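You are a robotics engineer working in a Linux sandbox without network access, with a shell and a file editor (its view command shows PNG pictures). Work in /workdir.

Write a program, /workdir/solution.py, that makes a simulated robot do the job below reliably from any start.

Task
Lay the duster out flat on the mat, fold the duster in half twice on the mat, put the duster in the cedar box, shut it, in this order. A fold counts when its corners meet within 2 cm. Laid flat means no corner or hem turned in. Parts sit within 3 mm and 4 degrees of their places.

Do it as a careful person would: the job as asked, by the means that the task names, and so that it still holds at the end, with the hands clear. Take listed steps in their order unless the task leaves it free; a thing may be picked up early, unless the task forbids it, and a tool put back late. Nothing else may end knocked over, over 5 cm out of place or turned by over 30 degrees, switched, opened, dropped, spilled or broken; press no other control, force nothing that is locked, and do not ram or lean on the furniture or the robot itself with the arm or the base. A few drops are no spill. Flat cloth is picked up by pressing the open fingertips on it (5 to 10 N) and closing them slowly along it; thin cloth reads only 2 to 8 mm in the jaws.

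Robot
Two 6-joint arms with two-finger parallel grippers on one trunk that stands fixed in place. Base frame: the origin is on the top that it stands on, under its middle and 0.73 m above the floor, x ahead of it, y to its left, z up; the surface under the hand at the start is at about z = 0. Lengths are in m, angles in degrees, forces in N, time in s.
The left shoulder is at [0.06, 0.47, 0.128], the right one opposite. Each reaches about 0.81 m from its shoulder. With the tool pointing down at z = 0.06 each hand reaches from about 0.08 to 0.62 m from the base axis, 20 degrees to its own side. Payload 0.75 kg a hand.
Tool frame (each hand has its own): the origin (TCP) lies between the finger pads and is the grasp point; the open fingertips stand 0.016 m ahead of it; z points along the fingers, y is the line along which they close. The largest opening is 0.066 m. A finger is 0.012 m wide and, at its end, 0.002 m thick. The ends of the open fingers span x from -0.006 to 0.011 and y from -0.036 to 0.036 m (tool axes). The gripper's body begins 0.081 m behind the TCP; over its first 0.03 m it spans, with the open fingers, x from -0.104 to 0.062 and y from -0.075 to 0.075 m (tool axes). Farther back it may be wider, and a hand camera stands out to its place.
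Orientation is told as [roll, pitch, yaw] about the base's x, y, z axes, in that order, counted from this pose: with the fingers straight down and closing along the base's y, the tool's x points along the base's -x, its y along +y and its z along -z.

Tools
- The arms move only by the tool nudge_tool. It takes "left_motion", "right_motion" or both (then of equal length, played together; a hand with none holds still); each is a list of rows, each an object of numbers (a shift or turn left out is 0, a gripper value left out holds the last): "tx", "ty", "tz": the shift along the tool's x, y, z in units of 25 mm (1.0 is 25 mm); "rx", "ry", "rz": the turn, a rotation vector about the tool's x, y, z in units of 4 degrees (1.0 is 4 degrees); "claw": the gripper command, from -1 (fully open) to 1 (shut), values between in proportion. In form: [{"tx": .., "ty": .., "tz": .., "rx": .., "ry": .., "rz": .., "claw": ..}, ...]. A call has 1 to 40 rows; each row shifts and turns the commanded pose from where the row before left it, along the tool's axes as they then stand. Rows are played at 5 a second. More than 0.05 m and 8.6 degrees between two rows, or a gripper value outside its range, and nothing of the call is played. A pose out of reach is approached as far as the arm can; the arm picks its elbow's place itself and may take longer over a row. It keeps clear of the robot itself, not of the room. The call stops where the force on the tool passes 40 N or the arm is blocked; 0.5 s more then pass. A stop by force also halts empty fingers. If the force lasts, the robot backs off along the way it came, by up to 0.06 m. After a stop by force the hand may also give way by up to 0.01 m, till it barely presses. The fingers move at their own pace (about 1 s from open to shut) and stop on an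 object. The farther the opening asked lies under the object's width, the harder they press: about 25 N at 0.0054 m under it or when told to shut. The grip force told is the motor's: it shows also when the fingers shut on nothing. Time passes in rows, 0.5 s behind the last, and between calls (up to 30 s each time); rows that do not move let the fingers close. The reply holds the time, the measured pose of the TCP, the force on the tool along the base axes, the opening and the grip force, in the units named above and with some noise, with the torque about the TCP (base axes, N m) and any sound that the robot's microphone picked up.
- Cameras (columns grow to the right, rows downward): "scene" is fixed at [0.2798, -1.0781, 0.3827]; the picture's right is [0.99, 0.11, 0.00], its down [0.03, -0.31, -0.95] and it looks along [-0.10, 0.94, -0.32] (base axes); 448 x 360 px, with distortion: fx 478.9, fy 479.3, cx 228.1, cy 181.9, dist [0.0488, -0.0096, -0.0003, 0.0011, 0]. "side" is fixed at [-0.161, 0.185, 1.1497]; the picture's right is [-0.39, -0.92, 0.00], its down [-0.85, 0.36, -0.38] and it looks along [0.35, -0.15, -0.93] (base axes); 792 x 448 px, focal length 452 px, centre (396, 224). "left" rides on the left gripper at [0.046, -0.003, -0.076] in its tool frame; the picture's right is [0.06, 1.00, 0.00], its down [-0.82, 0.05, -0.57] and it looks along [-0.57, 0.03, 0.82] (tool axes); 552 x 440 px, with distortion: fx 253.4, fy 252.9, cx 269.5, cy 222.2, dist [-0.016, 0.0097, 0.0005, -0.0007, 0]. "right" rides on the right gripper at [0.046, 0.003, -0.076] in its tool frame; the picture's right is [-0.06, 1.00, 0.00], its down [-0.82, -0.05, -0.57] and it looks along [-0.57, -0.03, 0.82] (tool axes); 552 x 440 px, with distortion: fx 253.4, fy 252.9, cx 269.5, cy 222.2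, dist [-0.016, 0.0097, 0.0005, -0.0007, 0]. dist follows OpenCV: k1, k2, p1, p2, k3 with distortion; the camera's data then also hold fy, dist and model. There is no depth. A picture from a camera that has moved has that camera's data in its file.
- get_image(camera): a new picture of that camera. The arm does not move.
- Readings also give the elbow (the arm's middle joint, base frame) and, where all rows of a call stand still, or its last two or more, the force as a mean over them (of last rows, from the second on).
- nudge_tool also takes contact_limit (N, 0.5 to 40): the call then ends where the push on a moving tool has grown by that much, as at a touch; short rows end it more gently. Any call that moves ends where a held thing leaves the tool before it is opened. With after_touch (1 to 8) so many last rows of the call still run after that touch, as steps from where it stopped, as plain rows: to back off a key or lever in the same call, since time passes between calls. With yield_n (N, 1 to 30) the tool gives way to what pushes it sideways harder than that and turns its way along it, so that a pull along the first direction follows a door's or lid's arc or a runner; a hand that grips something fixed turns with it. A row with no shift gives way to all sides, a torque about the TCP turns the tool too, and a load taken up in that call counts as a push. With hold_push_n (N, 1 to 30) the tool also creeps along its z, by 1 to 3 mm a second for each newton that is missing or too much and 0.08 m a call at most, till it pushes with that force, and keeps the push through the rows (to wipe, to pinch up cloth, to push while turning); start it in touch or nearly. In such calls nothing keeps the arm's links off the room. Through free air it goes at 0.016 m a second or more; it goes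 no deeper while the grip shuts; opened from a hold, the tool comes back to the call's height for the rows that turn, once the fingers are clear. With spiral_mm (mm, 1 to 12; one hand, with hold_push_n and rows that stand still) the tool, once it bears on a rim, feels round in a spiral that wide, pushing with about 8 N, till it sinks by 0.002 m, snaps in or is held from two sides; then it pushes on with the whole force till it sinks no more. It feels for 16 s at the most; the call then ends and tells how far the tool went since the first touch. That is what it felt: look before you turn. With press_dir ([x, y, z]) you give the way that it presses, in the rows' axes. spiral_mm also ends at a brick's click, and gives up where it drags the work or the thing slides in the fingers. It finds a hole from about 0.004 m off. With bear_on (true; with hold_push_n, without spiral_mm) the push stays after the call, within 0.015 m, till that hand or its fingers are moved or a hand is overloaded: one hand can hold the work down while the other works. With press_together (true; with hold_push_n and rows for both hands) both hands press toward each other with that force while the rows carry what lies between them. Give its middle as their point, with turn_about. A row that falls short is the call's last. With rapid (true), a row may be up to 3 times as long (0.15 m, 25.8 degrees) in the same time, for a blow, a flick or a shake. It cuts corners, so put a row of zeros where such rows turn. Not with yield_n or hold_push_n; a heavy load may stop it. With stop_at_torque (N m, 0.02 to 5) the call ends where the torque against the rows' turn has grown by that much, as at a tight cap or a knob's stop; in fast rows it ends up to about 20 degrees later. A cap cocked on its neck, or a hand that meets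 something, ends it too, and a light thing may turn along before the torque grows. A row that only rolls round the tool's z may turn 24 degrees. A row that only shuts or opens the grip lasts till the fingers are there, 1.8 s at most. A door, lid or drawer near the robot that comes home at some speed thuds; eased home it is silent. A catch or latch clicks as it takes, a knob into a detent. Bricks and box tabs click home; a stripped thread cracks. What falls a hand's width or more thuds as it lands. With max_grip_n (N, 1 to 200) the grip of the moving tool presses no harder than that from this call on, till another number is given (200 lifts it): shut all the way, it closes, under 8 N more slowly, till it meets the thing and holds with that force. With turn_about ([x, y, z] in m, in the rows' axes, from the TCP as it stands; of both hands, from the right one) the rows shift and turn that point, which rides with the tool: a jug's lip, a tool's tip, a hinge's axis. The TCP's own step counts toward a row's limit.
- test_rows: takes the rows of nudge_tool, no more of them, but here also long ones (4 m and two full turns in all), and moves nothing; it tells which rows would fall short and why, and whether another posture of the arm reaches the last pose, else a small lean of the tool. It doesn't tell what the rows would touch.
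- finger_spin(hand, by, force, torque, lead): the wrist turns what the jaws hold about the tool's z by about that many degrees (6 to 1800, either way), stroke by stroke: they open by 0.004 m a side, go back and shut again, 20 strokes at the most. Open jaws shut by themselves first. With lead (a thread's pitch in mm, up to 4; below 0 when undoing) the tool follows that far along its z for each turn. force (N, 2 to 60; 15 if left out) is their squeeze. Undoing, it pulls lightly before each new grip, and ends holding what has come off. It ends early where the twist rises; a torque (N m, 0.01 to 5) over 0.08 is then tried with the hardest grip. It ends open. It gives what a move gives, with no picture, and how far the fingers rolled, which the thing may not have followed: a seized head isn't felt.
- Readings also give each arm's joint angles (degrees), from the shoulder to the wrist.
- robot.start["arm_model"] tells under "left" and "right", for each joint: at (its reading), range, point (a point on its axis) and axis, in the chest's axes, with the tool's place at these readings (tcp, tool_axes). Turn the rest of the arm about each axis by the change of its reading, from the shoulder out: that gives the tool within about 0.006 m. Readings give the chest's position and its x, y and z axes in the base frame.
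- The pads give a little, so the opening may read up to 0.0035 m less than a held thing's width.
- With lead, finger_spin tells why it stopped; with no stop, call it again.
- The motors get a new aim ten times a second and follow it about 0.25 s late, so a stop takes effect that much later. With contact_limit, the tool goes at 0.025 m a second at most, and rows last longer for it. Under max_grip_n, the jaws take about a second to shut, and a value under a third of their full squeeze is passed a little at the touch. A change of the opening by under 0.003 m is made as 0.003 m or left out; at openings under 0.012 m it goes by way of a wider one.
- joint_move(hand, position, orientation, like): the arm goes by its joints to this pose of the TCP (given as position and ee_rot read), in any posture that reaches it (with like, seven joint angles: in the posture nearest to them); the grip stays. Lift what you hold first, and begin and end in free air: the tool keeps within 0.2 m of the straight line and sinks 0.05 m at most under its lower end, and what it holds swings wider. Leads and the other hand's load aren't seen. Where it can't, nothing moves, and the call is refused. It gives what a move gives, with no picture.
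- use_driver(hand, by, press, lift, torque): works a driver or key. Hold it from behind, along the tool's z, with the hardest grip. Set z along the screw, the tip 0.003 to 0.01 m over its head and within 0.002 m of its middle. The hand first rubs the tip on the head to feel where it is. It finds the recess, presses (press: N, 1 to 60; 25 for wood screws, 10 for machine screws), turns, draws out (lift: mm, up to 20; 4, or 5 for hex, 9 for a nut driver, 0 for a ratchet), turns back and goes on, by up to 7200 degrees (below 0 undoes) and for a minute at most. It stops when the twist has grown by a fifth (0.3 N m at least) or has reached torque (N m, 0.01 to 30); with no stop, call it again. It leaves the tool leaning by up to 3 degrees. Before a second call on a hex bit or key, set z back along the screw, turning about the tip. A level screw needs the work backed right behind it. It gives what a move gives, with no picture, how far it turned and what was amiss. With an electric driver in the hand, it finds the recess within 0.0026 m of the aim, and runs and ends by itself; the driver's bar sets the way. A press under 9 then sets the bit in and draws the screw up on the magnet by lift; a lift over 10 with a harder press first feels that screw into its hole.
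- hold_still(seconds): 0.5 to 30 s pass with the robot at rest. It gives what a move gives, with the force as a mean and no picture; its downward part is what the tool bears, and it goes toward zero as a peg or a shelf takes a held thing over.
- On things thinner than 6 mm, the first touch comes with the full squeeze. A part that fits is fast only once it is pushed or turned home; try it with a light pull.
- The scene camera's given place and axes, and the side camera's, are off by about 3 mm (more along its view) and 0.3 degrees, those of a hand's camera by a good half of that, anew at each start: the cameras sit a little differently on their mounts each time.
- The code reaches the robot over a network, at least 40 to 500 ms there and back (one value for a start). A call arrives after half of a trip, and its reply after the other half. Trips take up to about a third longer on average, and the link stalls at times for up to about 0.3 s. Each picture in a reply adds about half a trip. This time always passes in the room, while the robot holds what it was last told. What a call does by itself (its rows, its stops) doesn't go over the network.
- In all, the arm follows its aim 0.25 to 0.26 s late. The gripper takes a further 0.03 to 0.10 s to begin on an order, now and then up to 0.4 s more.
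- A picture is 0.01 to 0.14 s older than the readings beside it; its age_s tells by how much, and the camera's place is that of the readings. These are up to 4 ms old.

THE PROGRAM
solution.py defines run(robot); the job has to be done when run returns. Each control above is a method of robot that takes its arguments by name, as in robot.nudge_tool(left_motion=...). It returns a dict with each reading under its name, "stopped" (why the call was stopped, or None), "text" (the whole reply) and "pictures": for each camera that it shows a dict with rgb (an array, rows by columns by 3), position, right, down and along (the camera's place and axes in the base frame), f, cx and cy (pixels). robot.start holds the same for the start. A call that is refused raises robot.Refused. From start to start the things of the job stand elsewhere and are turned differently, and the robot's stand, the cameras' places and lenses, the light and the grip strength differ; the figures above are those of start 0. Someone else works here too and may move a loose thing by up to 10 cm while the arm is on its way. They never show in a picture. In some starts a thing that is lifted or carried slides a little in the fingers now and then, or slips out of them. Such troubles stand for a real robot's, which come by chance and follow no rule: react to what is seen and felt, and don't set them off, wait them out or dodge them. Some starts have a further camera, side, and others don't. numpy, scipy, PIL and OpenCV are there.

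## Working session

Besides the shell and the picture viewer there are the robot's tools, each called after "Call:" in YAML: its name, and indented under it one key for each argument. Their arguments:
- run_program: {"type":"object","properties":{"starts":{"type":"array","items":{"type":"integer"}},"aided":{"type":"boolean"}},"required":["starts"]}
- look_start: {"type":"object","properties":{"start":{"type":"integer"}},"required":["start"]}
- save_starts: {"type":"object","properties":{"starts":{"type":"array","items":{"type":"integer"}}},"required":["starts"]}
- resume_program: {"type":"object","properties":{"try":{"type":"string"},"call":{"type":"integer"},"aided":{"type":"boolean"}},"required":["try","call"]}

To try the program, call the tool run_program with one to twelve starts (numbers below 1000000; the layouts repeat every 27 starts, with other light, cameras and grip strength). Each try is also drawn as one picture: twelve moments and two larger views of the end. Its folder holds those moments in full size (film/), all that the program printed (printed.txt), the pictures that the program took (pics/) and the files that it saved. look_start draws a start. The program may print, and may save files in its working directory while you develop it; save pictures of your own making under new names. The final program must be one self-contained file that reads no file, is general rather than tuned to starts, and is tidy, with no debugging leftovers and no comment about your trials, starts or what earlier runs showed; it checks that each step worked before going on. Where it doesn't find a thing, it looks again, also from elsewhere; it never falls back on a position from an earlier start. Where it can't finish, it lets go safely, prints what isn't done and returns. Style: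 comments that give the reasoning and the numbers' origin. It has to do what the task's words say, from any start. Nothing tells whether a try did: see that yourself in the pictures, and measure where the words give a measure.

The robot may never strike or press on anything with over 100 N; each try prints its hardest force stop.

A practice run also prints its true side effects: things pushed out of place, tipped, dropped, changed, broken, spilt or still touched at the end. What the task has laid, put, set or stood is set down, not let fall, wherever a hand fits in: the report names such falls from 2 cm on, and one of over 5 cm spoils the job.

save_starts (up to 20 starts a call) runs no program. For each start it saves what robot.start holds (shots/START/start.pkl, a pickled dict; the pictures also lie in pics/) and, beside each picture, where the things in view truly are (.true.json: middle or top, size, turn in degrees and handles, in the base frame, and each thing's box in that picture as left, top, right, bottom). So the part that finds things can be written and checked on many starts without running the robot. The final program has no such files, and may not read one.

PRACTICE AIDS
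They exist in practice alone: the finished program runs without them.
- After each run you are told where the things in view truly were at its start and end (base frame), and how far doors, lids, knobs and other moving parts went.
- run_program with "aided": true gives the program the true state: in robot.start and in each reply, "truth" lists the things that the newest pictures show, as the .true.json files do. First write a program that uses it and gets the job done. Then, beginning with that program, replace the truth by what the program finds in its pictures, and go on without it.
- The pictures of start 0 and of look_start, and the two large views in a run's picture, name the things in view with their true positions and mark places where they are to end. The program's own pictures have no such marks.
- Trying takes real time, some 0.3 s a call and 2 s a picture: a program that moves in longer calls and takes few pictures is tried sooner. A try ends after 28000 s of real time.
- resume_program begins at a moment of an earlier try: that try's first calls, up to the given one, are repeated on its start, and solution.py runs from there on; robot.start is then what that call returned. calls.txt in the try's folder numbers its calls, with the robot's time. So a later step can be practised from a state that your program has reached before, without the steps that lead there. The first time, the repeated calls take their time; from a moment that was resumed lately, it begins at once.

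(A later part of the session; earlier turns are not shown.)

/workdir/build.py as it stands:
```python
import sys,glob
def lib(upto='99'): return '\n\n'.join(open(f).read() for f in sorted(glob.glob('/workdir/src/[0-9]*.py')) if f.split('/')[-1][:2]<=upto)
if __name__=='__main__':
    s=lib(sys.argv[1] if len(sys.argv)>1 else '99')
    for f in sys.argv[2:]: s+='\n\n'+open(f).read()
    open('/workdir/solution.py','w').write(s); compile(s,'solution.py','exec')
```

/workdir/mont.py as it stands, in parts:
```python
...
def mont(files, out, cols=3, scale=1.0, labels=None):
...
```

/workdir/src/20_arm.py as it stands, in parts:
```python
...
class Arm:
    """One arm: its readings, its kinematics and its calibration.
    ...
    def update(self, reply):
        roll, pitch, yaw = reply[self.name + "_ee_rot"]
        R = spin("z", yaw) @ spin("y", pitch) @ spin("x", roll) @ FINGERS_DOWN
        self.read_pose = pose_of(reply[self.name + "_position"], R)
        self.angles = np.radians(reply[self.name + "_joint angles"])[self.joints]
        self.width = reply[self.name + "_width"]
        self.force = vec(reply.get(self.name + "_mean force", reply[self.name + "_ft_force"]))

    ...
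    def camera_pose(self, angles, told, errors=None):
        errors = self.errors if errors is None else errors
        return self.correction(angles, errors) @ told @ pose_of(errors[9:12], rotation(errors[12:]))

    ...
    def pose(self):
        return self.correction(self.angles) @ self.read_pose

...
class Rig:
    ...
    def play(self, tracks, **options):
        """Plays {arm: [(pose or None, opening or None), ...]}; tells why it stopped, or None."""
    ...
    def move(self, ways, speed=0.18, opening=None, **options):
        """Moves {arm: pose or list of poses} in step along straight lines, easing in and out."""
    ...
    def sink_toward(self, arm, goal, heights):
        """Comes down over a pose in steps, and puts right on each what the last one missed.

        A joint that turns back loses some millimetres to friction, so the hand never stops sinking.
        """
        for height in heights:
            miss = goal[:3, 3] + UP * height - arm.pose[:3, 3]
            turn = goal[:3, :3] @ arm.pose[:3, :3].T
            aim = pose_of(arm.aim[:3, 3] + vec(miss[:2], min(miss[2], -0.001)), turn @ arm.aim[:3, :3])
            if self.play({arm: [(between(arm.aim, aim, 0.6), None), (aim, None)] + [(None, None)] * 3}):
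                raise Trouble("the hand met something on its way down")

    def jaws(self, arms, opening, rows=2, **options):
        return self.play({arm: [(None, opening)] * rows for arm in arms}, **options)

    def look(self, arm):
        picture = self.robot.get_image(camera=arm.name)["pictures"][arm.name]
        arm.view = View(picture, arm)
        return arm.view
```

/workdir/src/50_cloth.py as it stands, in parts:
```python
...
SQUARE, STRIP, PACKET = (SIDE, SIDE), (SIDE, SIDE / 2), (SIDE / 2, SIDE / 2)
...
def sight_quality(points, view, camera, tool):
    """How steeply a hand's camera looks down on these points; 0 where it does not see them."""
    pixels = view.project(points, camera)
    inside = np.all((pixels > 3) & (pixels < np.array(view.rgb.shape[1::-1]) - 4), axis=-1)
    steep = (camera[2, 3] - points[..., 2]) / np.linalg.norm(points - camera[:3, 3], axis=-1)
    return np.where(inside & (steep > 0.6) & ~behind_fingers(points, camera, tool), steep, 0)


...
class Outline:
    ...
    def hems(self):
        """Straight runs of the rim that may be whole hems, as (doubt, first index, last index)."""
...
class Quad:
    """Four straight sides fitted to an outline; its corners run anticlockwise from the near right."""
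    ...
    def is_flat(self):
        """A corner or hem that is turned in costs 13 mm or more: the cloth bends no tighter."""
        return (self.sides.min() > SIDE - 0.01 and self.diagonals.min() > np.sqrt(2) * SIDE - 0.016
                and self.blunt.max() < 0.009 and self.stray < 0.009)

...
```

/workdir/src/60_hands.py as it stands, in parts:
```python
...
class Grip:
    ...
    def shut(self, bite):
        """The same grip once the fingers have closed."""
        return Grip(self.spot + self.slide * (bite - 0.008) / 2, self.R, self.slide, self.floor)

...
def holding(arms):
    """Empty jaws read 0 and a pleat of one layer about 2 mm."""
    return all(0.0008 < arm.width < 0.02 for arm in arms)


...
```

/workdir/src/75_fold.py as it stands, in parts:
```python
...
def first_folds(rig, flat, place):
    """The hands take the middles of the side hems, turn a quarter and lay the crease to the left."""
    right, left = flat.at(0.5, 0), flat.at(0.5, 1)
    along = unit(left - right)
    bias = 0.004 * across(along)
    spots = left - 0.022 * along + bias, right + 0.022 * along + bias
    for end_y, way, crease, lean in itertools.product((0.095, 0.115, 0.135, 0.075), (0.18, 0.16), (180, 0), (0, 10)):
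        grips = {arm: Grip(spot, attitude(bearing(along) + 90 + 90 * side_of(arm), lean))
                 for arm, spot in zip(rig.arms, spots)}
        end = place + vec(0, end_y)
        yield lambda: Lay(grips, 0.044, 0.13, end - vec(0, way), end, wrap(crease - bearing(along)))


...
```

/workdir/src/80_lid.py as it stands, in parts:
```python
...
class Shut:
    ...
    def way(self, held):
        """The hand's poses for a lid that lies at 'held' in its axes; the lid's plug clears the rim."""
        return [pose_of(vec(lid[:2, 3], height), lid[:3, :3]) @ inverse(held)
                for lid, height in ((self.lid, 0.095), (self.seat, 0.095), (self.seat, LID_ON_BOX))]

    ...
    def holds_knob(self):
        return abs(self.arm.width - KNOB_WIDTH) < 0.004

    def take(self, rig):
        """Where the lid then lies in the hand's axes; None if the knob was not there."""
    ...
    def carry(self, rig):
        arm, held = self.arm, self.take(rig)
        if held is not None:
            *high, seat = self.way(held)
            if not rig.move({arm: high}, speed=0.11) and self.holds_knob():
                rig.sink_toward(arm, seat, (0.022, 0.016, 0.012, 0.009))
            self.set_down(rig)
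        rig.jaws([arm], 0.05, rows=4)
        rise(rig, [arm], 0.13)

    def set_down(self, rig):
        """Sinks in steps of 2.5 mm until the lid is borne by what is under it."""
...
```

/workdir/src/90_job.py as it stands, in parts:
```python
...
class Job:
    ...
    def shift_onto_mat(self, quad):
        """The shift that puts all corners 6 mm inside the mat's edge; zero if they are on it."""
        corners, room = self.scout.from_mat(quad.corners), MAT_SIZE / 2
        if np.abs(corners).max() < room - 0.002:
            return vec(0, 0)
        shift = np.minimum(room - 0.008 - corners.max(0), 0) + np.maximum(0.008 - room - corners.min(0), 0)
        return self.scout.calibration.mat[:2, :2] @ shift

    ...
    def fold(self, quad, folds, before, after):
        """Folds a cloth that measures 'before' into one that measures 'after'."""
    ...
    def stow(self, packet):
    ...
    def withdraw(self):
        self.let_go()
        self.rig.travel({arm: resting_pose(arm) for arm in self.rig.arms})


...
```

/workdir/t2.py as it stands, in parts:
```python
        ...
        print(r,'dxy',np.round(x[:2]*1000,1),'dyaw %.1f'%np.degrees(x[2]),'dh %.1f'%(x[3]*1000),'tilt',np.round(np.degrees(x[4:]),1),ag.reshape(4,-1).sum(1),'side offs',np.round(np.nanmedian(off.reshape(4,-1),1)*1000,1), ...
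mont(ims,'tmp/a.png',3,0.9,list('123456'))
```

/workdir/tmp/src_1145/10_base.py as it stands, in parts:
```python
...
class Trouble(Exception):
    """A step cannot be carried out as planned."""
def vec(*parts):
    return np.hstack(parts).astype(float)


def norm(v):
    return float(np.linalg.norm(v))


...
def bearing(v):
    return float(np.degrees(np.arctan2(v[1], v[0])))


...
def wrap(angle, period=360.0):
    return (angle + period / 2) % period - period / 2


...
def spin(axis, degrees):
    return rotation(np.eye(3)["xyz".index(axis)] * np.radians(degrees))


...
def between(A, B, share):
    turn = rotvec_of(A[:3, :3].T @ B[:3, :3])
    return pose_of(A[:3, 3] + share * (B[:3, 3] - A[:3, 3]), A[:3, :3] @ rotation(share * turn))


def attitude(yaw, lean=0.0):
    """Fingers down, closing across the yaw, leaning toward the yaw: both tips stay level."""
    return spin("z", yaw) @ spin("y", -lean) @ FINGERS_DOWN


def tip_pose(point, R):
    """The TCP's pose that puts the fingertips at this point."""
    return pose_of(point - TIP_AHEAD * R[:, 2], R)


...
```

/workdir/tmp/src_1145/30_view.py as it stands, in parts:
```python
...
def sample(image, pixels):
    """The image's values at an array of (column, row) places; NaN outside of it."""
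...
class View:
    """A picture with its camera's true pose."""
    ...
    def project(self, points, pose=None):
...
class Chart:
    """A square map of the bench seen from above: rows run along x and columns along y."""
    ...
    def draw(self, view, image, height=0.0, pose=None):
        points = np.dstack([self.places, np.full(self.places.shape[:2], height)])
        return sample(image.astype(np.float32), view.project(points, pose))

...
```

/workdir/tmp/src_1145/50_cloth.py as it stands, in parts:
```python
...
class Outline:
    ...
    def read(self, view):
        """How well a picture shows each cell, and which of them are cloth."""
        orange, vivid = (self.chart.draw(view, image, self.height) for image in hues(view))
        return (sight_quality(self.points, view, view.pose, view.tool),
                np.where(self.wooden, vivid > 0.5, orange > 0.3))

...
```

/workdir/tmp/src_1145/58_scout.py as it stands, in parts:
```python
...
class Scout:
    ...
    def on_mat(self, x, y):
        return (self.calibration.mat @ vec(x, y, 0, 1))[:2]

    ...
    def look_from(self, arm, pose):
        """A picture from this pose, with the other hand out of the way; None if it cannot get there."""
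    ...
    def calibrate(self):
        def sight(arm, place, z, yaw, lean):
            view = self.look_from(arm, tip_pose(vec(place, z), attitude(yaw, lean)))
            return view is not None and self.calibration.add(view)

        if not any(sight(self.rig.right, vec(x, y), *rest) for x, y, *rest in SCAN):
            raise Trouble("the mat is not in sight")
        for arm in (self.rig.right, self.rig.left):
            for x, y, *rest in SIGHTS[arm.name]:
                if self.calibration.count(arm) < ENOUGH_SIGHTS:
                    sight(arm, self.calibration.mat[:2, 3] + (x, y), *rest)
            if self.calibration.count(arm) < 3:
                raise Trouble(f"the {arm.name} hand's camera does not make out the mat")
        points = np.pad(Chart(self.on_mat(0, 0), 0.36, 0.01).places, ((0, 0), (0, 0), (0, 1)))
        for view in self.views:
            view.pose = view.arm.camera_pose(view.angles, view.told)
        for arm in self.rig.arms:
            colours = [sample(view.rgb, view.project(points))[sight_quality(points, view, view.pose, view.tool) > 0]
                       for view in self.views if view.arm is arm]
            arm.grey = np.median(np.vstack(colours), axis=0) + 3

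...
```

```bash
cd /workdir && df -h . | tail -1; du -sh runs; ls runs/030_start3/pics | head -5; python3 - <<'P'
p='/workdir/src/80_lid.py'; s=open(p).read()
s=s.replace('''        arm, held = self.arm, self.take(rig)
        if held is not None:
            *high, seat = self.way(held)
            if not rig.move({arm: high}, speed=0.11) and self.holds_knob():
                rig.sink_toward(arm, seat, (0.022, 0.016, 0.012, 0.009))
            self.set_down(rig)
        rig.jaws([arm], 0.05, rows=4)
''','''        arm, held = self.arm, self.take(rig)
        if held is not None:
            *high, seat = self.way(held)
            if not rig.move({arm: high}, speed=0.11) and self.holds_knob():
                rig.sink_toward(arm, seat, (0.022, 0.016, 0.012, 0.009))
            self.set_down(rig)
        rig.jaws([arm], 0.05, rows=4)
''')
s=s.replace("((self.lid, 0.095), (self.seat, 0.095)","((self.lid, 0.1), (self.seat, 0.1)")
open(p,'w').write(s)
p='/workdir/src/20_arm.py'; s=open(p).read()
s=s.replace('''            if self.play({arm: [(between(arm.aim, aim, 0.6), None), (aim, None)] + [(None, None)] * 3}):
                raise Trouble("the hand met something on its way down")
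''','''            if self.play({arm: [(between(arm.aim, aim, 0.6), None), (aim, None)] + [(None, None)] * 3}):
                return
''')
open(p,'w').write(s)
p='/workdir/src/58_scout.py'; s=open(p).read()
s=s.replace('''                raise Trouble(f"the {arm.name} hand's camera does not make out the mat")
        points =''','''                raise Trouble(f"the {arm.name} hand's camera does not make out the mat")
        self.balance_colours()

    def balance_colours(self):
        """The mat is grey, and so tells each camera's colour cast."""
        points =''')
open(p,'w').write(s)
P
mv devh.py old_devh2.py; cat > devh.py <<'E'
import os, pickle, builtins, time, traceback
np.set_printoptions(precision=4,suppress=True,linewidth=200,legacy='1.25')
LOG=open('log.txt','a',buffering=1)
def log(*a): builtins.print(*a,file=LOG)
def print(*a): builtins.print(*a); log('PRINT',*a)
START=int(os.getcwd().split('start')[-1].split('_')[0])
mm=lambda x: np.round(np.asarray(x,float)*1000).astype(int).tolist()
class Spy:
    """wraps the robot: logs every call and keeps pictures"""
    def __init__(s,robot): s.r=robot; s.start=robot.start; s.Refused=robot.Refused; s.n=0; s.calls=0; s.truth={t['name']:t for t in robot.start.get('truth',[])}; s.last=robot.start; s.job=None; s.tag=''; s.outs=0; s.kind='start'; s.tests=0
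    def __getattr__(s,name):
        def call(**kw):
            r=getattr(s.r,name)(**kw); s.calls+=1
            for t in r.get('truth',[]): s.truth[t['name']]=t
            if name=='get_image':
                s.n+=1; pic=dict(r['pictures'][kw['camera']]); pic['rgb']=cv2.imencode('.png',pic['rgb'])[1]; j=s.job
                pickle.dump(dict(cam=kw['camera'],pic=pic,read={k:v for k,v in s.last.items() if k not in('pictures','truth')},truth=dict(s.truth),tag=s.tag,model=s.start['arm_model'],
                    errors={a.name:a.errors for a in j.rig.arms} if j else None,grey={a.name:a.grey for a in j.rig.arms} if j else None,mat=j.scout.calibration.mat if j else None),open('look%03d.pkl'%s.n,'wb'))
                log(' #%d look %d %s'%(s.calls,s.n,kw['camera']),s.tag)
            elif name=='test_rows':
                s.tests+=1
                if 'short' in r['text']: log(' #%d test'%s.calls,r['text'][:260].replace('\n',' | '))
            elif 'left_position' in r:
                s.last=r
                for h in('left','right'):
                    if h+'_motion' in kw or kw.get('hand')==h:
                        log(' #%d t%.1f'%(s.calls,r['t']),h[0],len(kw.get(h+'_motion',[])),r[h+'_position'],r[h+'_ee_rot'],'F',r.get(h+'_mean force',r[h+'_ft_force']),'w',r[h+'_width'],r[h+'_finger_force'],{k:v for k,v in kw.items() if 'motion' not in k} or '',('STOP '+r['stopped'][:110]) if r['stopped'] else '',[l[:150] for l in r['text'].split('\n') if 'short' in l or 'sound' in l or 'heard' in l] or '')
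            return r
        return call
    def mine(s,P):
        m=s.job.scout.calibration.mat
        return (np.asarray(P,float)-[0.158,-0.131,0])@(spin('z',wrap(bearing(m[:3,0]),90))).T+m[:3,3]
    def corners(s): return s.mine(s.truth['duster']['own_corners']) if 'duster' in s.truth else None
    def now(s): return 't%.0f #%d'%(s.last.get('t',0),s.calls)
SPY=None
def patch(owner,name):
    def deco(f):
        old=getattr(owner,name); setattr(owner,name,lambda *a,**k: f(old,*a,**k)); return f
    return deco
@patch(Outline,'add')
def _(old,o,view): o.__dict__.setdefault('looks',[]).append(SPY.n); return old(o,view)
@patch(Quad,'__init__')
def _(old,q,o):
    old(q,o); SPY.outs+=1; c=SPY.corners(); d=SPY.truth.get('duster',{})
    tr=''
    if c is not None: tr='true sides %s diag %s open %s top %s'%(mm([norm((c[i]-c[(i+1)%4])[:2]) for i in range(4)]),mm([norm((c[0]-c[2])[:2]),norm((c[1]-c[3])[:2])]),d['lies_open'],d['top_z'])
    log('QUAD',SPY.outs,SPY.kind,SPY.now(),'open %.2f'%o.openness,'mid',mm(q.middle),'sides',mm(q.sides),'diag',mm(q.diagonals),'blunt',mm(q.blunt),'stray',mm(q.stray),tr)
    pickle.dump(dict(rim=o.rim,truth=c,tag=SPY.kind,looks=o.looks,open=o.openness,height=o.height,quad=q.corners,duster=d,call=SPY.calls),open('out%03d.pkl'%SPY.outs,'wb'))
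def mark(pts):
    f='out%03d.pkl'%SPY.outs; o=pickle.load(open(f,'rb')); o['marks']=pts; pickle.dump(o,open(f,'wb'))
@patch(Job,'next_move')
def _(old,job,o,*a):
    log('HEMS',[(round(d,1),int(norm(o.rim[a]-o.rim[b])*1000),int(bearing(o.rim[b]-o.rim[a]))) for d,a,b in o.hems()[:4]])
    kind,plan=old(job,o,*a); SPY.kind=kind; return kind,plan
_ff=first_feasible
def first_feasible(rig,makers,wooden=None):
    t0=time.process_time(); n=[0]; k=SPY.tests
    def count():
        for m in makers: n[0]+=1; yield m
    p=_ff(rig,count(),wooden); log('PLAN',type(p).__name__,'tried',n[0],'tests',SPY.tests-k,'cpu %.1f'%(time.process_time()-t0),mm(getattr(p,'end',0)))
    if hasattr(p,'grips'): mark([g.spot for g in p.grips.values()])
    return p
@patch(Lay,'carry')
def _(old,p,rig,speed):
    ok=old(p,rig,speed); log('ACT',SPY.kind,ok,mm([a.width*10 for a in p.grips]),SPY.now())
    if not ok: SPY.kind+='-x'
    return ok
@patch(Wipe,'carry')
def _(old,p,rig): old(p,rig); log('ACT',SPY.kind,SPY.now())
@patch(Job,'fold')
def _(old,job,q,folds,*a): SPY.kind='F1' if folds is first_folds else 'F2'; log('STEP',SPY.kind,SPY.now()); return old(job,q,folds,*a)
@patch(Job,'stow')
def _(old,job,q): SPY.kind='box'; log('STEP stow',SPY.now()); return old(job,q)
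@patch(Job,'shut')
def _(old,job): log('STEP shut',SPY.now()); return old(job)
@patch(Stow,'take')
def _(old,p,rig):
    mark([p.corner]); ok=old(p,rig); log('ACT beak',ok,p.arm.width,mm(p.arm.tip-vec(p.corner,0)),SPY.now()); return ok
@patch(Shut,'take')
def _(old,p,rig):
    h=old(p,rig); log('ACT knob',h is not None,p.arm.width,SPY.now()); return h
@patch(Scout,'find')
def _(old,s,name,*a):
    f=old(s,name,*a); t=SPY.truth.get('cedar '+name); log('FOUND',name,np.round(f[0]*1000,1),np.round(f[1:],4),(np.round(SPY.mine(t['centre'])*1000,1),t['yaw'],t['tilt']) if t else '',SPY.now()); return f
@patch(Scout,'calibrate')
def _(old,s):
    old(s); c=s.calibration; log('CAL',[c.count(a) for a in s.rig.arms],mm(c.mat[:2,3]),round(bearing(c.mat[:3,0]),1),[a.grey for a in s.rig.arms],SPY.now())
    pickle.dump(({a.name:a.errors for a in s.rig.arms},c.mat,SPY.start['arm_model'],{a.name:a.grey for a in s.rig.arms}),open('/workdir/tmp/cal%d.pkl'%START,'wb'))
@patch(Job,'__init__')
def _(old,job,robot): old(job,robot); SPY.job=job
def TP(x,y,z,yaw,lean=0): return tip_pose(vec(x,y,z),attitude(yaw,lean))
def rejob(boot='cal'):
    errors,mat,model,*grey=pickle.load(open('/workdir/tmp/%s%d.pkl'%(boot,START),'rb'))
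    st=dict(SPY.start)
    if 'left_position' not in st: st.update(SPY.hold_still(seconds=0.5))
    st['arm_model']=model; SPY.start=st; SPY.last=st; job=Job(SPY); job.scout.calibration.mat=mat
    for a in job.rig.arms: a.errors=errors[a.name]; a.grey=grey[0][a.name] if grey else None; a.view.pose=a.camera_pose(a.view.angles,a.view.told); a.view.tool=a.pose
    return job
def shot(cam='scene',tag=''):
    SPY.tag=tag; SPY.get_image(camera=cam); SPY.tag=''
_run=run
def main(): _run(SPY)
def run(robot):
    global SPY
    SPY=Spy(robot)
    try: main()
    except Exception: log('CRASH',traceback.format_exc())
    log('END',SPY.now())
E
cat > topv.py <<'E'
from off import *
from mont import mont
def loadview(f):
    d=pickle.load(open(f,'rb')); pic=dict(d['pic'])
    if pic['rgb'].ndim<3: pic['rgb']=cv2.imdecode(pic['rgb'],cv2.IMREAD_COLOR)
    run=f.rsplit('/',1)[0]; s=int(run.split('start')[-1])
    st=dict(d['read']); st['arm_model']=d.get('model') or START(s)['arm_model']
    for k in('chest position','chest axes'):
        if k not in st: st[k]=START(s)[k]
    arm=None
    if d['cam'] in('left','right'):
        arm=Arm(d['cam'],st)
        if d['errors']: arm.errors=d['errors'][d['cam']]
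        if d.get('grey'): arm.grey=d['grey'][d['cam']]
    v=View(pic,arm); v.raw=pic['rgb']; v.d=d
    return v
_c={}
def START(s):
    if s not in _c: _c[s]=pickle.load(open('shots/%d/start.pkl'%(s if s<40 else s%27),'rb'))
    return _c[s]
def mine(d,P):
    m=d['mat']; return (np.asarray(P,float)-[0.158,-0.131,0])@(spin('z',wrap(bearing(m[:3,0]),90))).T+m[:3,3]
if __name__=='__main__':
    mont([loadview(f).raw[...,::-1].copy() for f in sys.argv[3:]],'tmp/a.png',int(sys.argv[1]),float(sys.argv[2]),[f.split('start')[-1][:-4] for f in sys.argv[3:]])
E
cat > outv.py <<'E'
from topv import *
def outim(f,size=0.46,px_=256):
    o=pickle.load(open(f,'rb')); run=f.rsplit('/',1)[0]; mid=(o['rim'].min(0)+o['rim'].max(0))/2; cell=size/px_; h=o['height']
    ch=Chart(mid,size,cell); P=np.dstack([ch.places,np.full(ch.places.shape[:2],h)]); Q=np.zeros(P.shape[:2]); im=np.zeros(P.shape,np.uint8)
    for n in o['looks']:
        v=loadview('%s/look%03d.pkl'%(run,n)); q=sight_quality(P,v,v.pose,v.tool); b=q>Q; Q[b]=q[b]; im[b]=np.nan_to_num(ch.draw(v,v.raw,h))[b][:,::-1]
    px=lambda p: tuple(int(x) for x in np.round((np.asarray(p)[:2]-ch.origin)/cell)[::-1])
    for p in o['rim'][::4]:
        x,y=px(p)
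        if 0<=x<im.shape[1] and 0<=y<im.shape[0]: im[y,x]=(255,255,255)
    if o['truth'] is not None:
        for i,c in enumerate(o['truth']): cv2.circle(im,px(c),3,(255,0,0),1); cv2.putText(im,str(i),(px(c)[0]+4,px(c)[1]),0,0.4,(255,0,0),1)
    for p in o.get('marks',[]): cv2.drawMarker(im,px(p),(0,0,0),cv2.MARKER_CROSS,8,1)
    return im,'%s/%d %s %.2f'%(run.split('start')[-1],int(f[-7:-4]),o['tag'],o['open']),o,px
if __name__=='__main__':
    cols=int(sys.argv[1]); r=[outim(f,float(sys.argv[2]),1590//cols) for f in sys.argv[3:]]; mont([x[0] for x in r],'tmp/a.png',cols,1,[x[1] for x in r])
E
cat > exp.py <<'E'
def main():
    job=rejob('boot'); sc=job.scout; rig=job.rig
    sc.look_from(rig.right,TP(0.2,-0.2,0.2,110,-10)); sc.look_from(rig.left,TP(0.18,0.18,0.2,-80,15))
    for a in rig.arms:
        P=np.pad(Chart(sc.on_mat(0,0),0.36,0.01).places,((0,0),(0,0),(0,1))); c=sample(a.view.rgb,a.view.project(P))[sight_quality(P,a.view,a.view.pose,a.view.tool)>0]
        a.grey=np.median(c[c[:,0]<1.2*c[:,2]],0)+3
    job.last_seen=job.place
    q=Quad(job.look()); log('FLAT',q.is_flat(),job.shift_onto_mat(q))
    q=job.fold(q,first_folds,SQUARE,STRIP); q=job.fold(q,second_folds,STRIP,PACKET); job.stow(q); job.shut(); job.withdraw()
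E
python3 build.py 99 devh.py exp.py
```

```text
/dev/vda        252G  2.9G   79G   4% /
1.3G	runs
000_left.json
000_left.png
000_right.json
000_right.png
000_scene.json
```

Call:
resume_program:
  try: "runs/016_start0"
  call: 98
  aided: true

```text
start 0: the program ran to its end; ended at 280 s after 55 calls; force stops 0; side effects: none; picture: runs/047_start0/film.png
truly, at the start (base frame, m): duster middle [0.336, -0.489, 0.015], its own corners [[0.339, -0.611, 0.025], [0.289, -0.561, 0.018], [0.284, -0.347, 0.003], [0.419, -0.525, 0.023]], 36% lying open; mat top [0.158, -0.131, 0.0], turned 90.0 degrees; duster box top [0.288, 0.204, 0.017], turned -180.0 degrees; cedar lid middle [0.04, 0.225, 0.027], turned -79.0 degrees; cedar box middle [0.288, 0.204, 0.035], turned -90.0 degrees; cedar box job board middle [0.183, 0.204, 0.006], turned -90.0 degrees
truly, at the end (base frame, m): duster middle [0.256, -0.101, 0.007], its own corners [[0.187, -0.171, 0.004], [0.198, -0.14, 0.001], [0.18, -0.148, 0.011], [0.185, -0.163, 0.011]], 26% lying open; mat top [0.158, -0.131, 0.0], turned 90.0 degrees; duster box top [0.288, 0.204, 0.017], turned -180.0 degrees; cedar lid middle [0.04, 0.225, 0.027], turned -79.0 degrees; cedar box middle [0.288, 0.204, 0.035], turned -90.0 degrees; cedar box job board middle [0.183, 0.204, 0.006], turned -90.0 degrees
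```

```bash
cd /workdir; grep -E "^[A-Z]|test|STOP|^  " runs/047_start0/log.txt | cut -c1-260; python3 outv.py 4 0.42 runs/047_start0/out*.pkl
```

```text
QUAD 1 start t209 #17 open 1.02 mid [222, -137] sides [272, 277, 261, 272] diag [383, 382] blunt [4, 2, 6, 2] stray 5 true sides [272, 271, 268, 269] diag [384, 380] open 0.99 top 0.01
FLAT True [-0.0101 -0.    ]
STEP F1 t209 #17
PLAN Lay tried 1 tests 1 cpu 0.4 [215, -49]
 #24 t224.4 l 11 [0.2216, -0.0288, 0.0176] [0.4, -1.8, -91.1] F [1.21, -1.64, 9.74] w 0.0044 0.0  STOP stopped in row 8 (right hand): the held thing left the tool; the commanded pose is now the measured one 
 #24 t224.4 r 11 [0.2231, -0.2522, 0.0168] [-1.1, 0.2, 87.7] F [0.03, -1.64, 11.05] w 0.0052 0.8  STOP stopped in row 8 (right hand): the held thing left the tool; the commanded pose is now the measured one 
ACT F1 True [23, 23] t236 #28
QUAD 2 F1 t246 #37 open 0.52 mid [208, -101] sides [275, 136, 276, 133] diag [308, 305] blunt [9, 4, 0, 9] stray 6 true sides [20, 272, 21, 268] diag [279, 263] open 0.51 top 0.018
STEP F2 t246 #37
PLAN Lay tried 1 tests 1 cpu 0.2 [305, -114]
 #45 t261.0 l 12 [0.2095, -0.0536, 0.022] [2.5, -39.6, -92.0] F [-0.55, 2.0, 8.01] w 0.0151 0.0  STOP stopped in row 7 (left hand): the held thing left the tool; the commanded pose is now the measured one 
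 #45 t261.0 r 12 [0.2046, -0.1588, 0.0172] [1.3, -37.8, 85.9] F [-2.51, -3.18, 9.3] w 0.0125 1.5  STOP stopped in row 7 (left hand): the held thing left the tool; the commanded pose is now the measured one 
ACT F2 True [29, 39] t271 #49
QUAD 3 F2 t280 #55 open 0.27 mid [248, -99] sides [139, 146, 126, 151] diag [196, 202] blunt [10, 10, 3, 4] stray 7 true sides [33, 20, 16, 8] diag [24, 26] open 0.26 top 0.034
CRASH Traceback (most recent call last):
  File "solution.py", line 1888, in run
    try: main()
         ~~~~^^
  File "solution.py", line 1901, in main
    q=job.fold(q,first_folds,SQUARE,STRIP); q=job.fold(q,second_folds,STRIP,PACKET); job.stow(q); job.shut(); job.withdraw()
                                              ~~~~~~~~^^^^^^^^^^^^^^^^^^^^^^^^^^^^^
  File "solution.py", line 1820, in <lambda>
    old=getattr(owner,name); setattr(owner,name,lambda *a,**k: f(old,*a,**k)); return f
                                                               ~^^^^^^^^^^^^
  File "solution.py", line 1853, in _
    def _(old,job,q,folds,*a): SPY.kind='F1' if folds is first_folds else 'F2'; log('STEP',SPY.kind,SPY.now()); return old(job,q,folds,*a)
                                                                                                                       ~~~^^^^^^^^^^^^^^^^
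  File "solution.py", line 1689, in fold
    raise Trouble("the fold's corners do not meet")
END t280 #55
```

View /workdir/tmp/a.png

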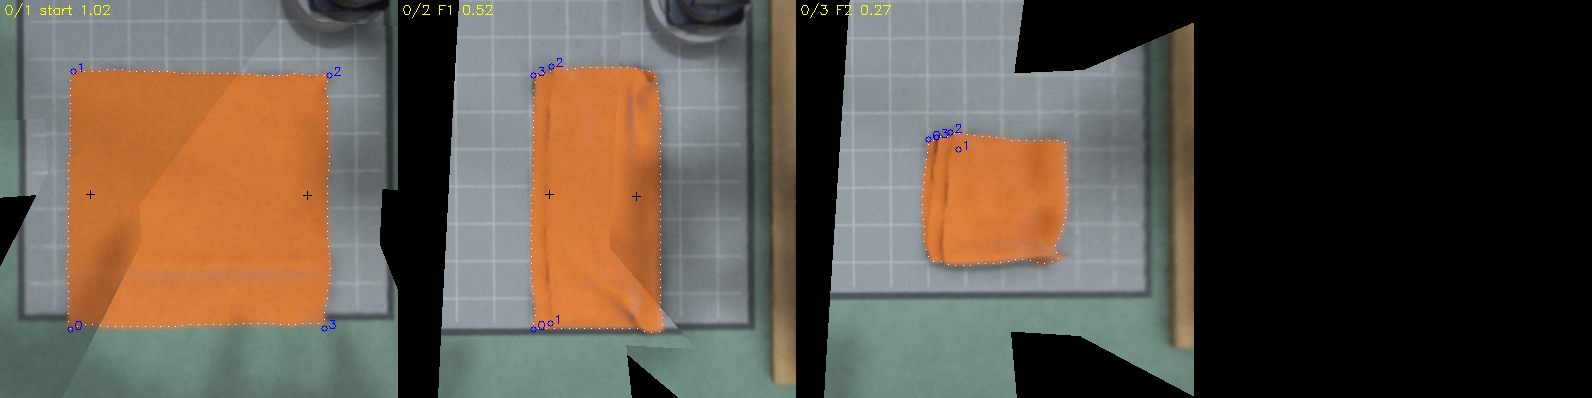

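```bash
cd /workdir && cat >> devh.py <<'E'
_pinch=pinch
def pinch(rig,grips,bite):
    fold=SPY.kind[0]=='F'; c0=SPY.corners()
    ok=_pinch(rig,grips,bite)
    if fold and c0 is not None:
        for a in rig.arms: SPY.tag='pinched'; rig.look(a)
        shot(tag='pinched'); c=SPY.corners(); o=np.argsort(c0[:,0]+0.1*c0[:,1])
        log('PINCHED',[(mm((a.tip-vec(g.spot,0))*10),round(np.degrees(np.arcsin(a.pose[2,1])),1)) for a,g in grips.items()],'spots',mm([g.spot for g in grips.values()]),'corners',mm(c0[o,:2]),'moved',mm((c-c0)[o,:2]))
    return ok
@patch(Rig,'follow')
def _(old,rig,stages,**k):
    r=old(rig,stages,**k)
    if SPY.kind[0]=='F' and holding(rig.arms) and SPY.corners() is not None:
        shot(tag='held'); c=SPY.corners(); log('HELD',mm([a.tip for a in rig.arms]),mm(c))
    return r
E
sed -i 's/bias = 0.004 \* across(along)/bias = -0.004 * across(along)/' src/75_fold.py
python3 - <<'P'
p='/workdir/exp.py'; s=open(p).read()
s=s.replace("    job.last_seen=job.place\n","    job.last_seen=job.place; Quad.is_folded=lambda *a: True; job.shift_onto_mat=lambda q: vec(0,0)\n")
open(p,'w').write(s)
P
python3 build.py 99 devh.py exp.py
```

```text
(no output)
```

Call:
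resume_program:
  try: "runs/016_start0"
  call: 98
  aided: true

```text
start 0: the program ran to its end; ended at 412 s after 149 calls; force stops 0; side effects: none; picture: runs/048_start0/film.png
truly, at the start (base frame, m): duster middle [0.336, -0.489, 0.015], its own corners [[0.339, -0.611, 0.025], [0.289, -0.561, 0.018], [0.284, -0.347, 0.003], [0.419, -0.525, 0.023]], 36% lying open; mat top [0.158, -0.131, 0.0], turned 90.0 degrees; duster box top [0.288, 0.204, 0.017], turned -180.0 degrees; cedar lid middle [0.04, 0.225, 0.027], turned -79.0 degrees; cedar box middle [0.288, 0.204, 0.035], turned -90.0 degrees; cedar box job board middle [0.183, 0.204, 0.006], turned -90.0 degrees
truly, at the end (base frame, m): duster middle [0.3, 0.213, 0.024], its own corners [[0.239, 0.157, 0.018], [0.248, 0.152, 0.018], [0.233, 0.138, 0.028], [0.221, 0.159, 0.018]], 29% lying open; mat top [0.158, -0.131, 0.0], turned 90.0 degrees; duster box top [0.288, 0.204, 0.017], turned -180.0 degrees; cedar lid middle [0.04, 0.225, 0.027], turned -79.0 degrees; cedar box job board middle [0.183, 0.204, 0.006], turned -90.0 degrees; cedar box middle [0.288, 0.204, 0.035], turned -90.0 degrees
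```

```bash
cd /workdir; grep -E "^[A-Z]|test|^  " runs/048_start0/log.txt | cut -c1-260; python3 outv.py 4 0.42 runs/048_start0/out*.pkl
```

```text
QUAD 1 start t208 #17 open 1.01 mid [222, -137] sides [272, 275, 261, 269] diag [381, 381] blunt [4, 4, 9, 1] stray 6 true sides [272, 271, 268, 269] diag [384, 380] open 0.99 top 0.01
FLAT True [0. 0.]
STEP F1 t208 #17
PLAN Lay tried 1 tests 1 cpu 0.5 [215, -49]
PINCHED [([12, -5, 26], 0.3), ([9, 3, 5], -0.1)] spots [[226, -23], [226, -252]] corners [[88, -269], [91, 2], [360, -273], [359, -4]] moved [[21, -2], [19, 1], [-17, -2], [-15, -1]]
HELD [[104, -226, 151], [328, -232, 156]] [[356, -229, 36], [348, -242, 34], [76, -244, 38], [87, -228, 29]]
HELD [[101, -47, 4], [329, -53, 13]] [[354, -163, 1], [348, -173, 4], [76, -166, 16], [81, -165, 6]]
ACT F1 True [26, 23] t234 #32
QUAD 2 F1 t246 #41 open 0.52 mid [216, -107] sides [268, 139, 278, 133] diag [306, 304] blunt [5, 3, 2, 2] stray 6 true sides [12, 267, 5, 268] diag [273, 262] open 0.51 top 0.016
STEP F2 t246 #41
PLAN Lay tried 1 tests 1 cpu 0.2 [305, -114]
PINCHED [([13, -42, 90], -0.4), ([21, 17, 72], -0.1)] spots [[212, -65], [214, -157]] corners [[82, -175], [87, -175], [349, -173], [355, -163]] moved [[16, -3], [7, 6], [-17, 5], [-9, 10]]
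HELD [[132, -70, 146], [131, -160, 153]] [[152, -124, 1], [143, -169, 30], [111, -171, 29], [142, -117, 1]]
HELD [[301, -69, 19], [301, -160, 13]] [[162, -132, 1], [188, -163, 1], [180, -174, 5], [161, -128, 1]]
ACT F2 True [42, 23] t275 #59
QUAD 3 F2 t282 #65 open 0.30 mid [245, -101] sides [163, 138, 136, 158] diag [208, 211] blunt [25, 5, 1, 1] stray 20 true sides [40, 14, 50, 4] diag [46, 44] open 0.29 top 0.027
STEP stow t282 #65
FOUND box [284.2 206.1] [0.1388] (array([284.2, 206.1,  35. ]), -90.0, 0) t286 #68
PLAN Stow tried 1 tests 1 cpu 0.0 0
ACT beak True 0.0044 [-20, -14, 11] t297 #74
FOUND box [284. 206.] [0.2538] (array([284.2, 206.1,  35. ]), -90.0, 0) t313 #80
QUAD 4 box t313 #80 open 0.28 mid [292, 212] sides [145, 145, 139, 133] diag [206, 191] blunt [13, 2, 6, 1] stray 13 true sides [10, 21, 24, 18] diag [20, 28] open 0.29 top 0.053
STEP shut t313 #80
FOUND lid [ 36.4 227.1] [11.0342  0.0219] (array([ 36.2, 226.4,  27. ]), -79.0, 0) t317 #83
PLAN Shut tried 1 tests 1 cpu 0.0 0
ACT knob False 0.0497 t323 #87
FOUND lid [ 36.4 226.9] [11.0366  0.0218] (array([ 36.2, 226.4,  27. ]), -79.0, 0) t334 #95
PLAN Shut tried 1 tests 1 cpu 0.0 0
ACT knob False 0.0497 t340 #99
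FOUND lid [ 36.5 226.7] [11.0167  0.0218] (array([ 36.2, 226.4,  27. ]), -79.0, 0) t351 #107
PLAN Shut tried 1 tests 1 cpu 0.0 0
ACT knob False 0.0497 t356 #111
FOUND lid [ 36.5 226.9] [11.0715  0.0221] (array([ 36.2, 226.4,  27. ]), -79.0, 0) t368 #119
PLAN Shut tried 1 tests 1 cpu 0.0 0
ACT knob False 0.0497 t374 #123
FOUND lid [ 36.5 226.6] [11.0763  0.0217] (array([ 36.2, 226.4,  27. ]), -79.0, 0) t385 #131
PLAN Shut tried 1 tests 1 cpu 0.0 0
ACT knob False 0.0497 t390 #135
FOUND lid [ 36.6 227. ] [11.0613  0.0218] (array([ 36.2, 226.4,  27. ]), -79.0, 0) t402 #143
PLAN Shut tried 1 tests 1 cpu 0.0 0
ACT knob False 0.0497 t408 #147
CRASH Traceback (most recent call last):
  File "solution.py", line 1888, in run
    try: main()
         ~~~~^^
  File "solution.py", line 1916, in main
    q=job.fold(q,first_folds,SQUARE,STRIP); q=job.fold(q,second_folds,STRIP,PACKET); job.stow(q); job.shut(); job.withdraw()
                                                                                                  ~~~~~~~~^^
  File "solution.py", line 1820, in <lambda>
    old=getattr(owner,name); setattr(owner,name,lambda *a,**k: f(old,*a,**k)); return f
                                                               ~^^^^^^^^^^^^
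  File "solution.py", line 1857, in _
    def _(old,job): log('STEP shut',SPY.now()); return old(job)
                                                       ~~~^^^^^
  File "solution.py", line 1761, in shut
    raise Trouble("the lid does not go home")
END t412 #149
```

View /workdir/tmp/a.png

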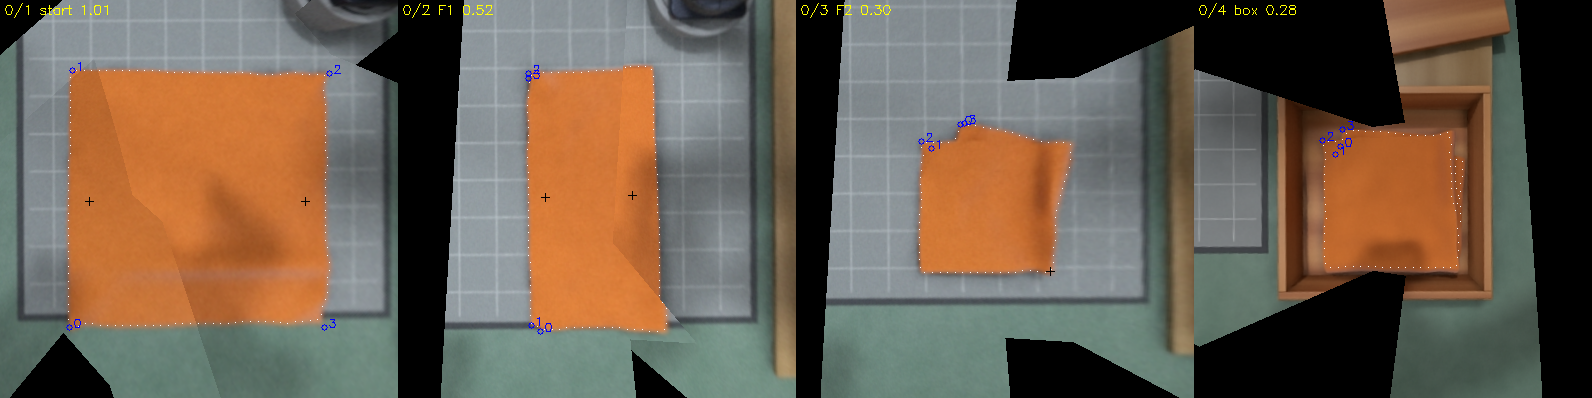

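```bash
cd /workdir && awk '/^STEP F2/{f=1} f&&n++<30' runs/048_start0/log.txt | cut -c1-190; sed -n '1,3p;136,142p' runs/048_start0/calls.txt | cut -c1-150; grep -n "look" runs/048_start0/log.txt | sed -n '14,32p' | tr '\n' ';'
```

```text
STEP F2 t246 #41
PLAN Lay tried 1 tests 1 cpu 0.2 [305, -114]
 #43 t249.4 l 11 [0.2173, -0.0557, 0.0512] [2.5, -39.4, -90.5] F [2.4, -0.7, 5.0] w 0.0481 0.1   
 #43 t249.4 r 11 [0.2139, -0.1674, 0.0471] [0.9, -37.8, 89.5] F [1.1, 0.2, 4.0] w 0.0481 0.0   
 #44 t250.5 l 2 [0.215, -0.0562, 0.0401] [1.6, -38.9, -89.7] F [-1.7, 6.1, 4.4] w 0.0481 0.0   
 #44 t250.5 r 2 [0.2147, -0.1695, 0.0398] [1.8, -37.1, 88.3] F [0.1, 1.3, 4.3] w 0.0481 0.2   
 #45 t252.5 l 6 [0.2163, -0.0576, 0.0287] [1.9, -38.8, -90.0] F [-0.83, 3.99, 3.72] w 0.0481 0.1   
 #45 t252.5 r 6 [0.2147, -0.1699, 0.0243] [1.8, -36.9, 88.4] F [1.19, 0.54, 3.75] w 0.0481 0.0   
 #46 t254.2 l 5 [0.2165, -0.0596, 0.0222] [1.9, -39.3, -89.9] F [-0.68, 3.64, 7.21] w 0.0481 0.0   
 #46 t254.2 r 5 [0.2153, -0.1684, 0.0182] [1.6, -37.4, 88.4] F [1.09, -1.92, 8.53] w 0.0478 0.0   
 #47 t255.7 l 4 [0.2165, -0.0596, 0.0222] [1.9, -39.3, -89.9] F [-1.36, 3.68, 7.44] w 0.0481 0.1   
 #48 t257.2 l 4 [0.2166, -0.0601, 0.0221] [1.9, -39.5, -90.0] F [0.37, 0.64, 7.17] w 0.0481 0.1   
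 #49 t258.7 l 4 [0.2168, -0.0603, 0.022] [1.9, -39.6, -90.0] F [-0.99, 3.67, 8.47] w 0.0478 0.0   
 #50 t264.0 l 12 [0.218, -0.0613, 0.0228] [2.3, -40.0, -90.2] F [-0.99, 2.45, 7.33] w 0.0055 5.8  STOP stopped in row 9 (right hand): the held thing left the tool; the commanded pose is now 
 #50 t264.0 r 12 [0.2153, -0.1682, 0.0182] [1.5, -37.4, 88.5] F [0.16, -0.13, 6.11] w 0.0052 0.0  STOP stopped in row 9 (right hand): the held thing left the tool; the commanded pose is now 
 #51 t266.0 l 4 [0.2175, -0.0617, 0.0224] [1.4, -39.7, -88.9] F [-1.42, 5.13, 8.84] w 0.0039 24.6   
 #51 t266.0 r 4 [0.2158, -0.168, 0.0181] [1.4, -37.5, 88.5] F [-1.4, -1.83, 9.98] w 0.0023 24.8   
 #52 look 14 left pinched
 #53 look 15 right pinched
 #54 look 16 scene pinched
PINCHED [([13, -42, 90], -0.4), ([21, 17, 72], -0.1)] spots [[212, -65], [214, -157]] corners [[82, -175], [87, -175], [349, -173], [355, -163]] moved [[16, -3], [7, 6], [-17, 5], [-9, 10]]
 #55 t270.0 l 12 [0.133, -0.0643, 0.161] [0.7, -38.1, -90.6] F [2.4, -15.9, 0.1] w 0.0039 25.4   
 #55 t270.0 r 12 [0.1348, -0.1711, 0.1644] [0.8, -37.0, 87.7] F [4.7, 6.5, 2.3] w 0.0023 25.1   
 #56 look 17 scene held
HELD [[132, -70, 146], [131, -160, 153]] [[152, -124, 1], [143, -169, 30], [111, -171, 29], [142, -117, 1]]
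 #57 t271.6 l 3 [0.133, -0.0641, 0.1614] [0.7, -38.2, -90.6] F [3.12, -14.57, -0.83] w 0.0039 24.5   
 #57 t271.6 r 3 [0.1349, -0.1713, 0.1642] [0.7, -37.0, 87.7] F [4.31, 7.04, 1.66] w 0.0023 24.8   
 #58 t274.6 l 11 [0.3056, -0.0611, 0.0318] [1.8, -39.3, -91.4] F [-6.7, 8.5, 3.6] w 0.0042 24.7   
 #58 t274.6 r 11 [0.301, -0.1725, 0.0236] [1.7, -37.1, 87.6] F [-6.3, -2.6, 3.5] w 0.0023 24.6   
 #59 look 18 scene held
1 1.9 s nudge_tool
2 2.1 s get_image
3 6.3 s nudge_tool
136 242.7 s get_image
137 243.5 s test_rows
138 245.6 s nudge_tool
139 245.8 s get_image
140 246.4 s test_rows
141 249.4 s nudge_tool
142 250.5 s nudge_tool
72: #52 look 14 left pinched;73: #53 look 15 right pinched;74: #54 look 16 scene pinched;78: #56 look 17 scene held;84: #59 look 18 scene held;93: #65 look 19 right ;97: #68 look 20 left ;111: #80 look 21 left ;116: #83 look 22 left ;122: #87 look 23 left ;127: #92 look 24 left ;129: #95 look 25 left ;135: #99 look 26 left ;140: #104 look 27 left ;142: #107 look 28 left ;148: #111 look 29 left ;153: #116 look 30 left ;155: #119 look 31 left ;161: #123 look 32 left ;
```

```bash
cd /workdir && python3 topv.py 3 0.95 runs/048_start0/look0{14,15,16,17,18,23}.pkl
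```

```text
(no output)
```

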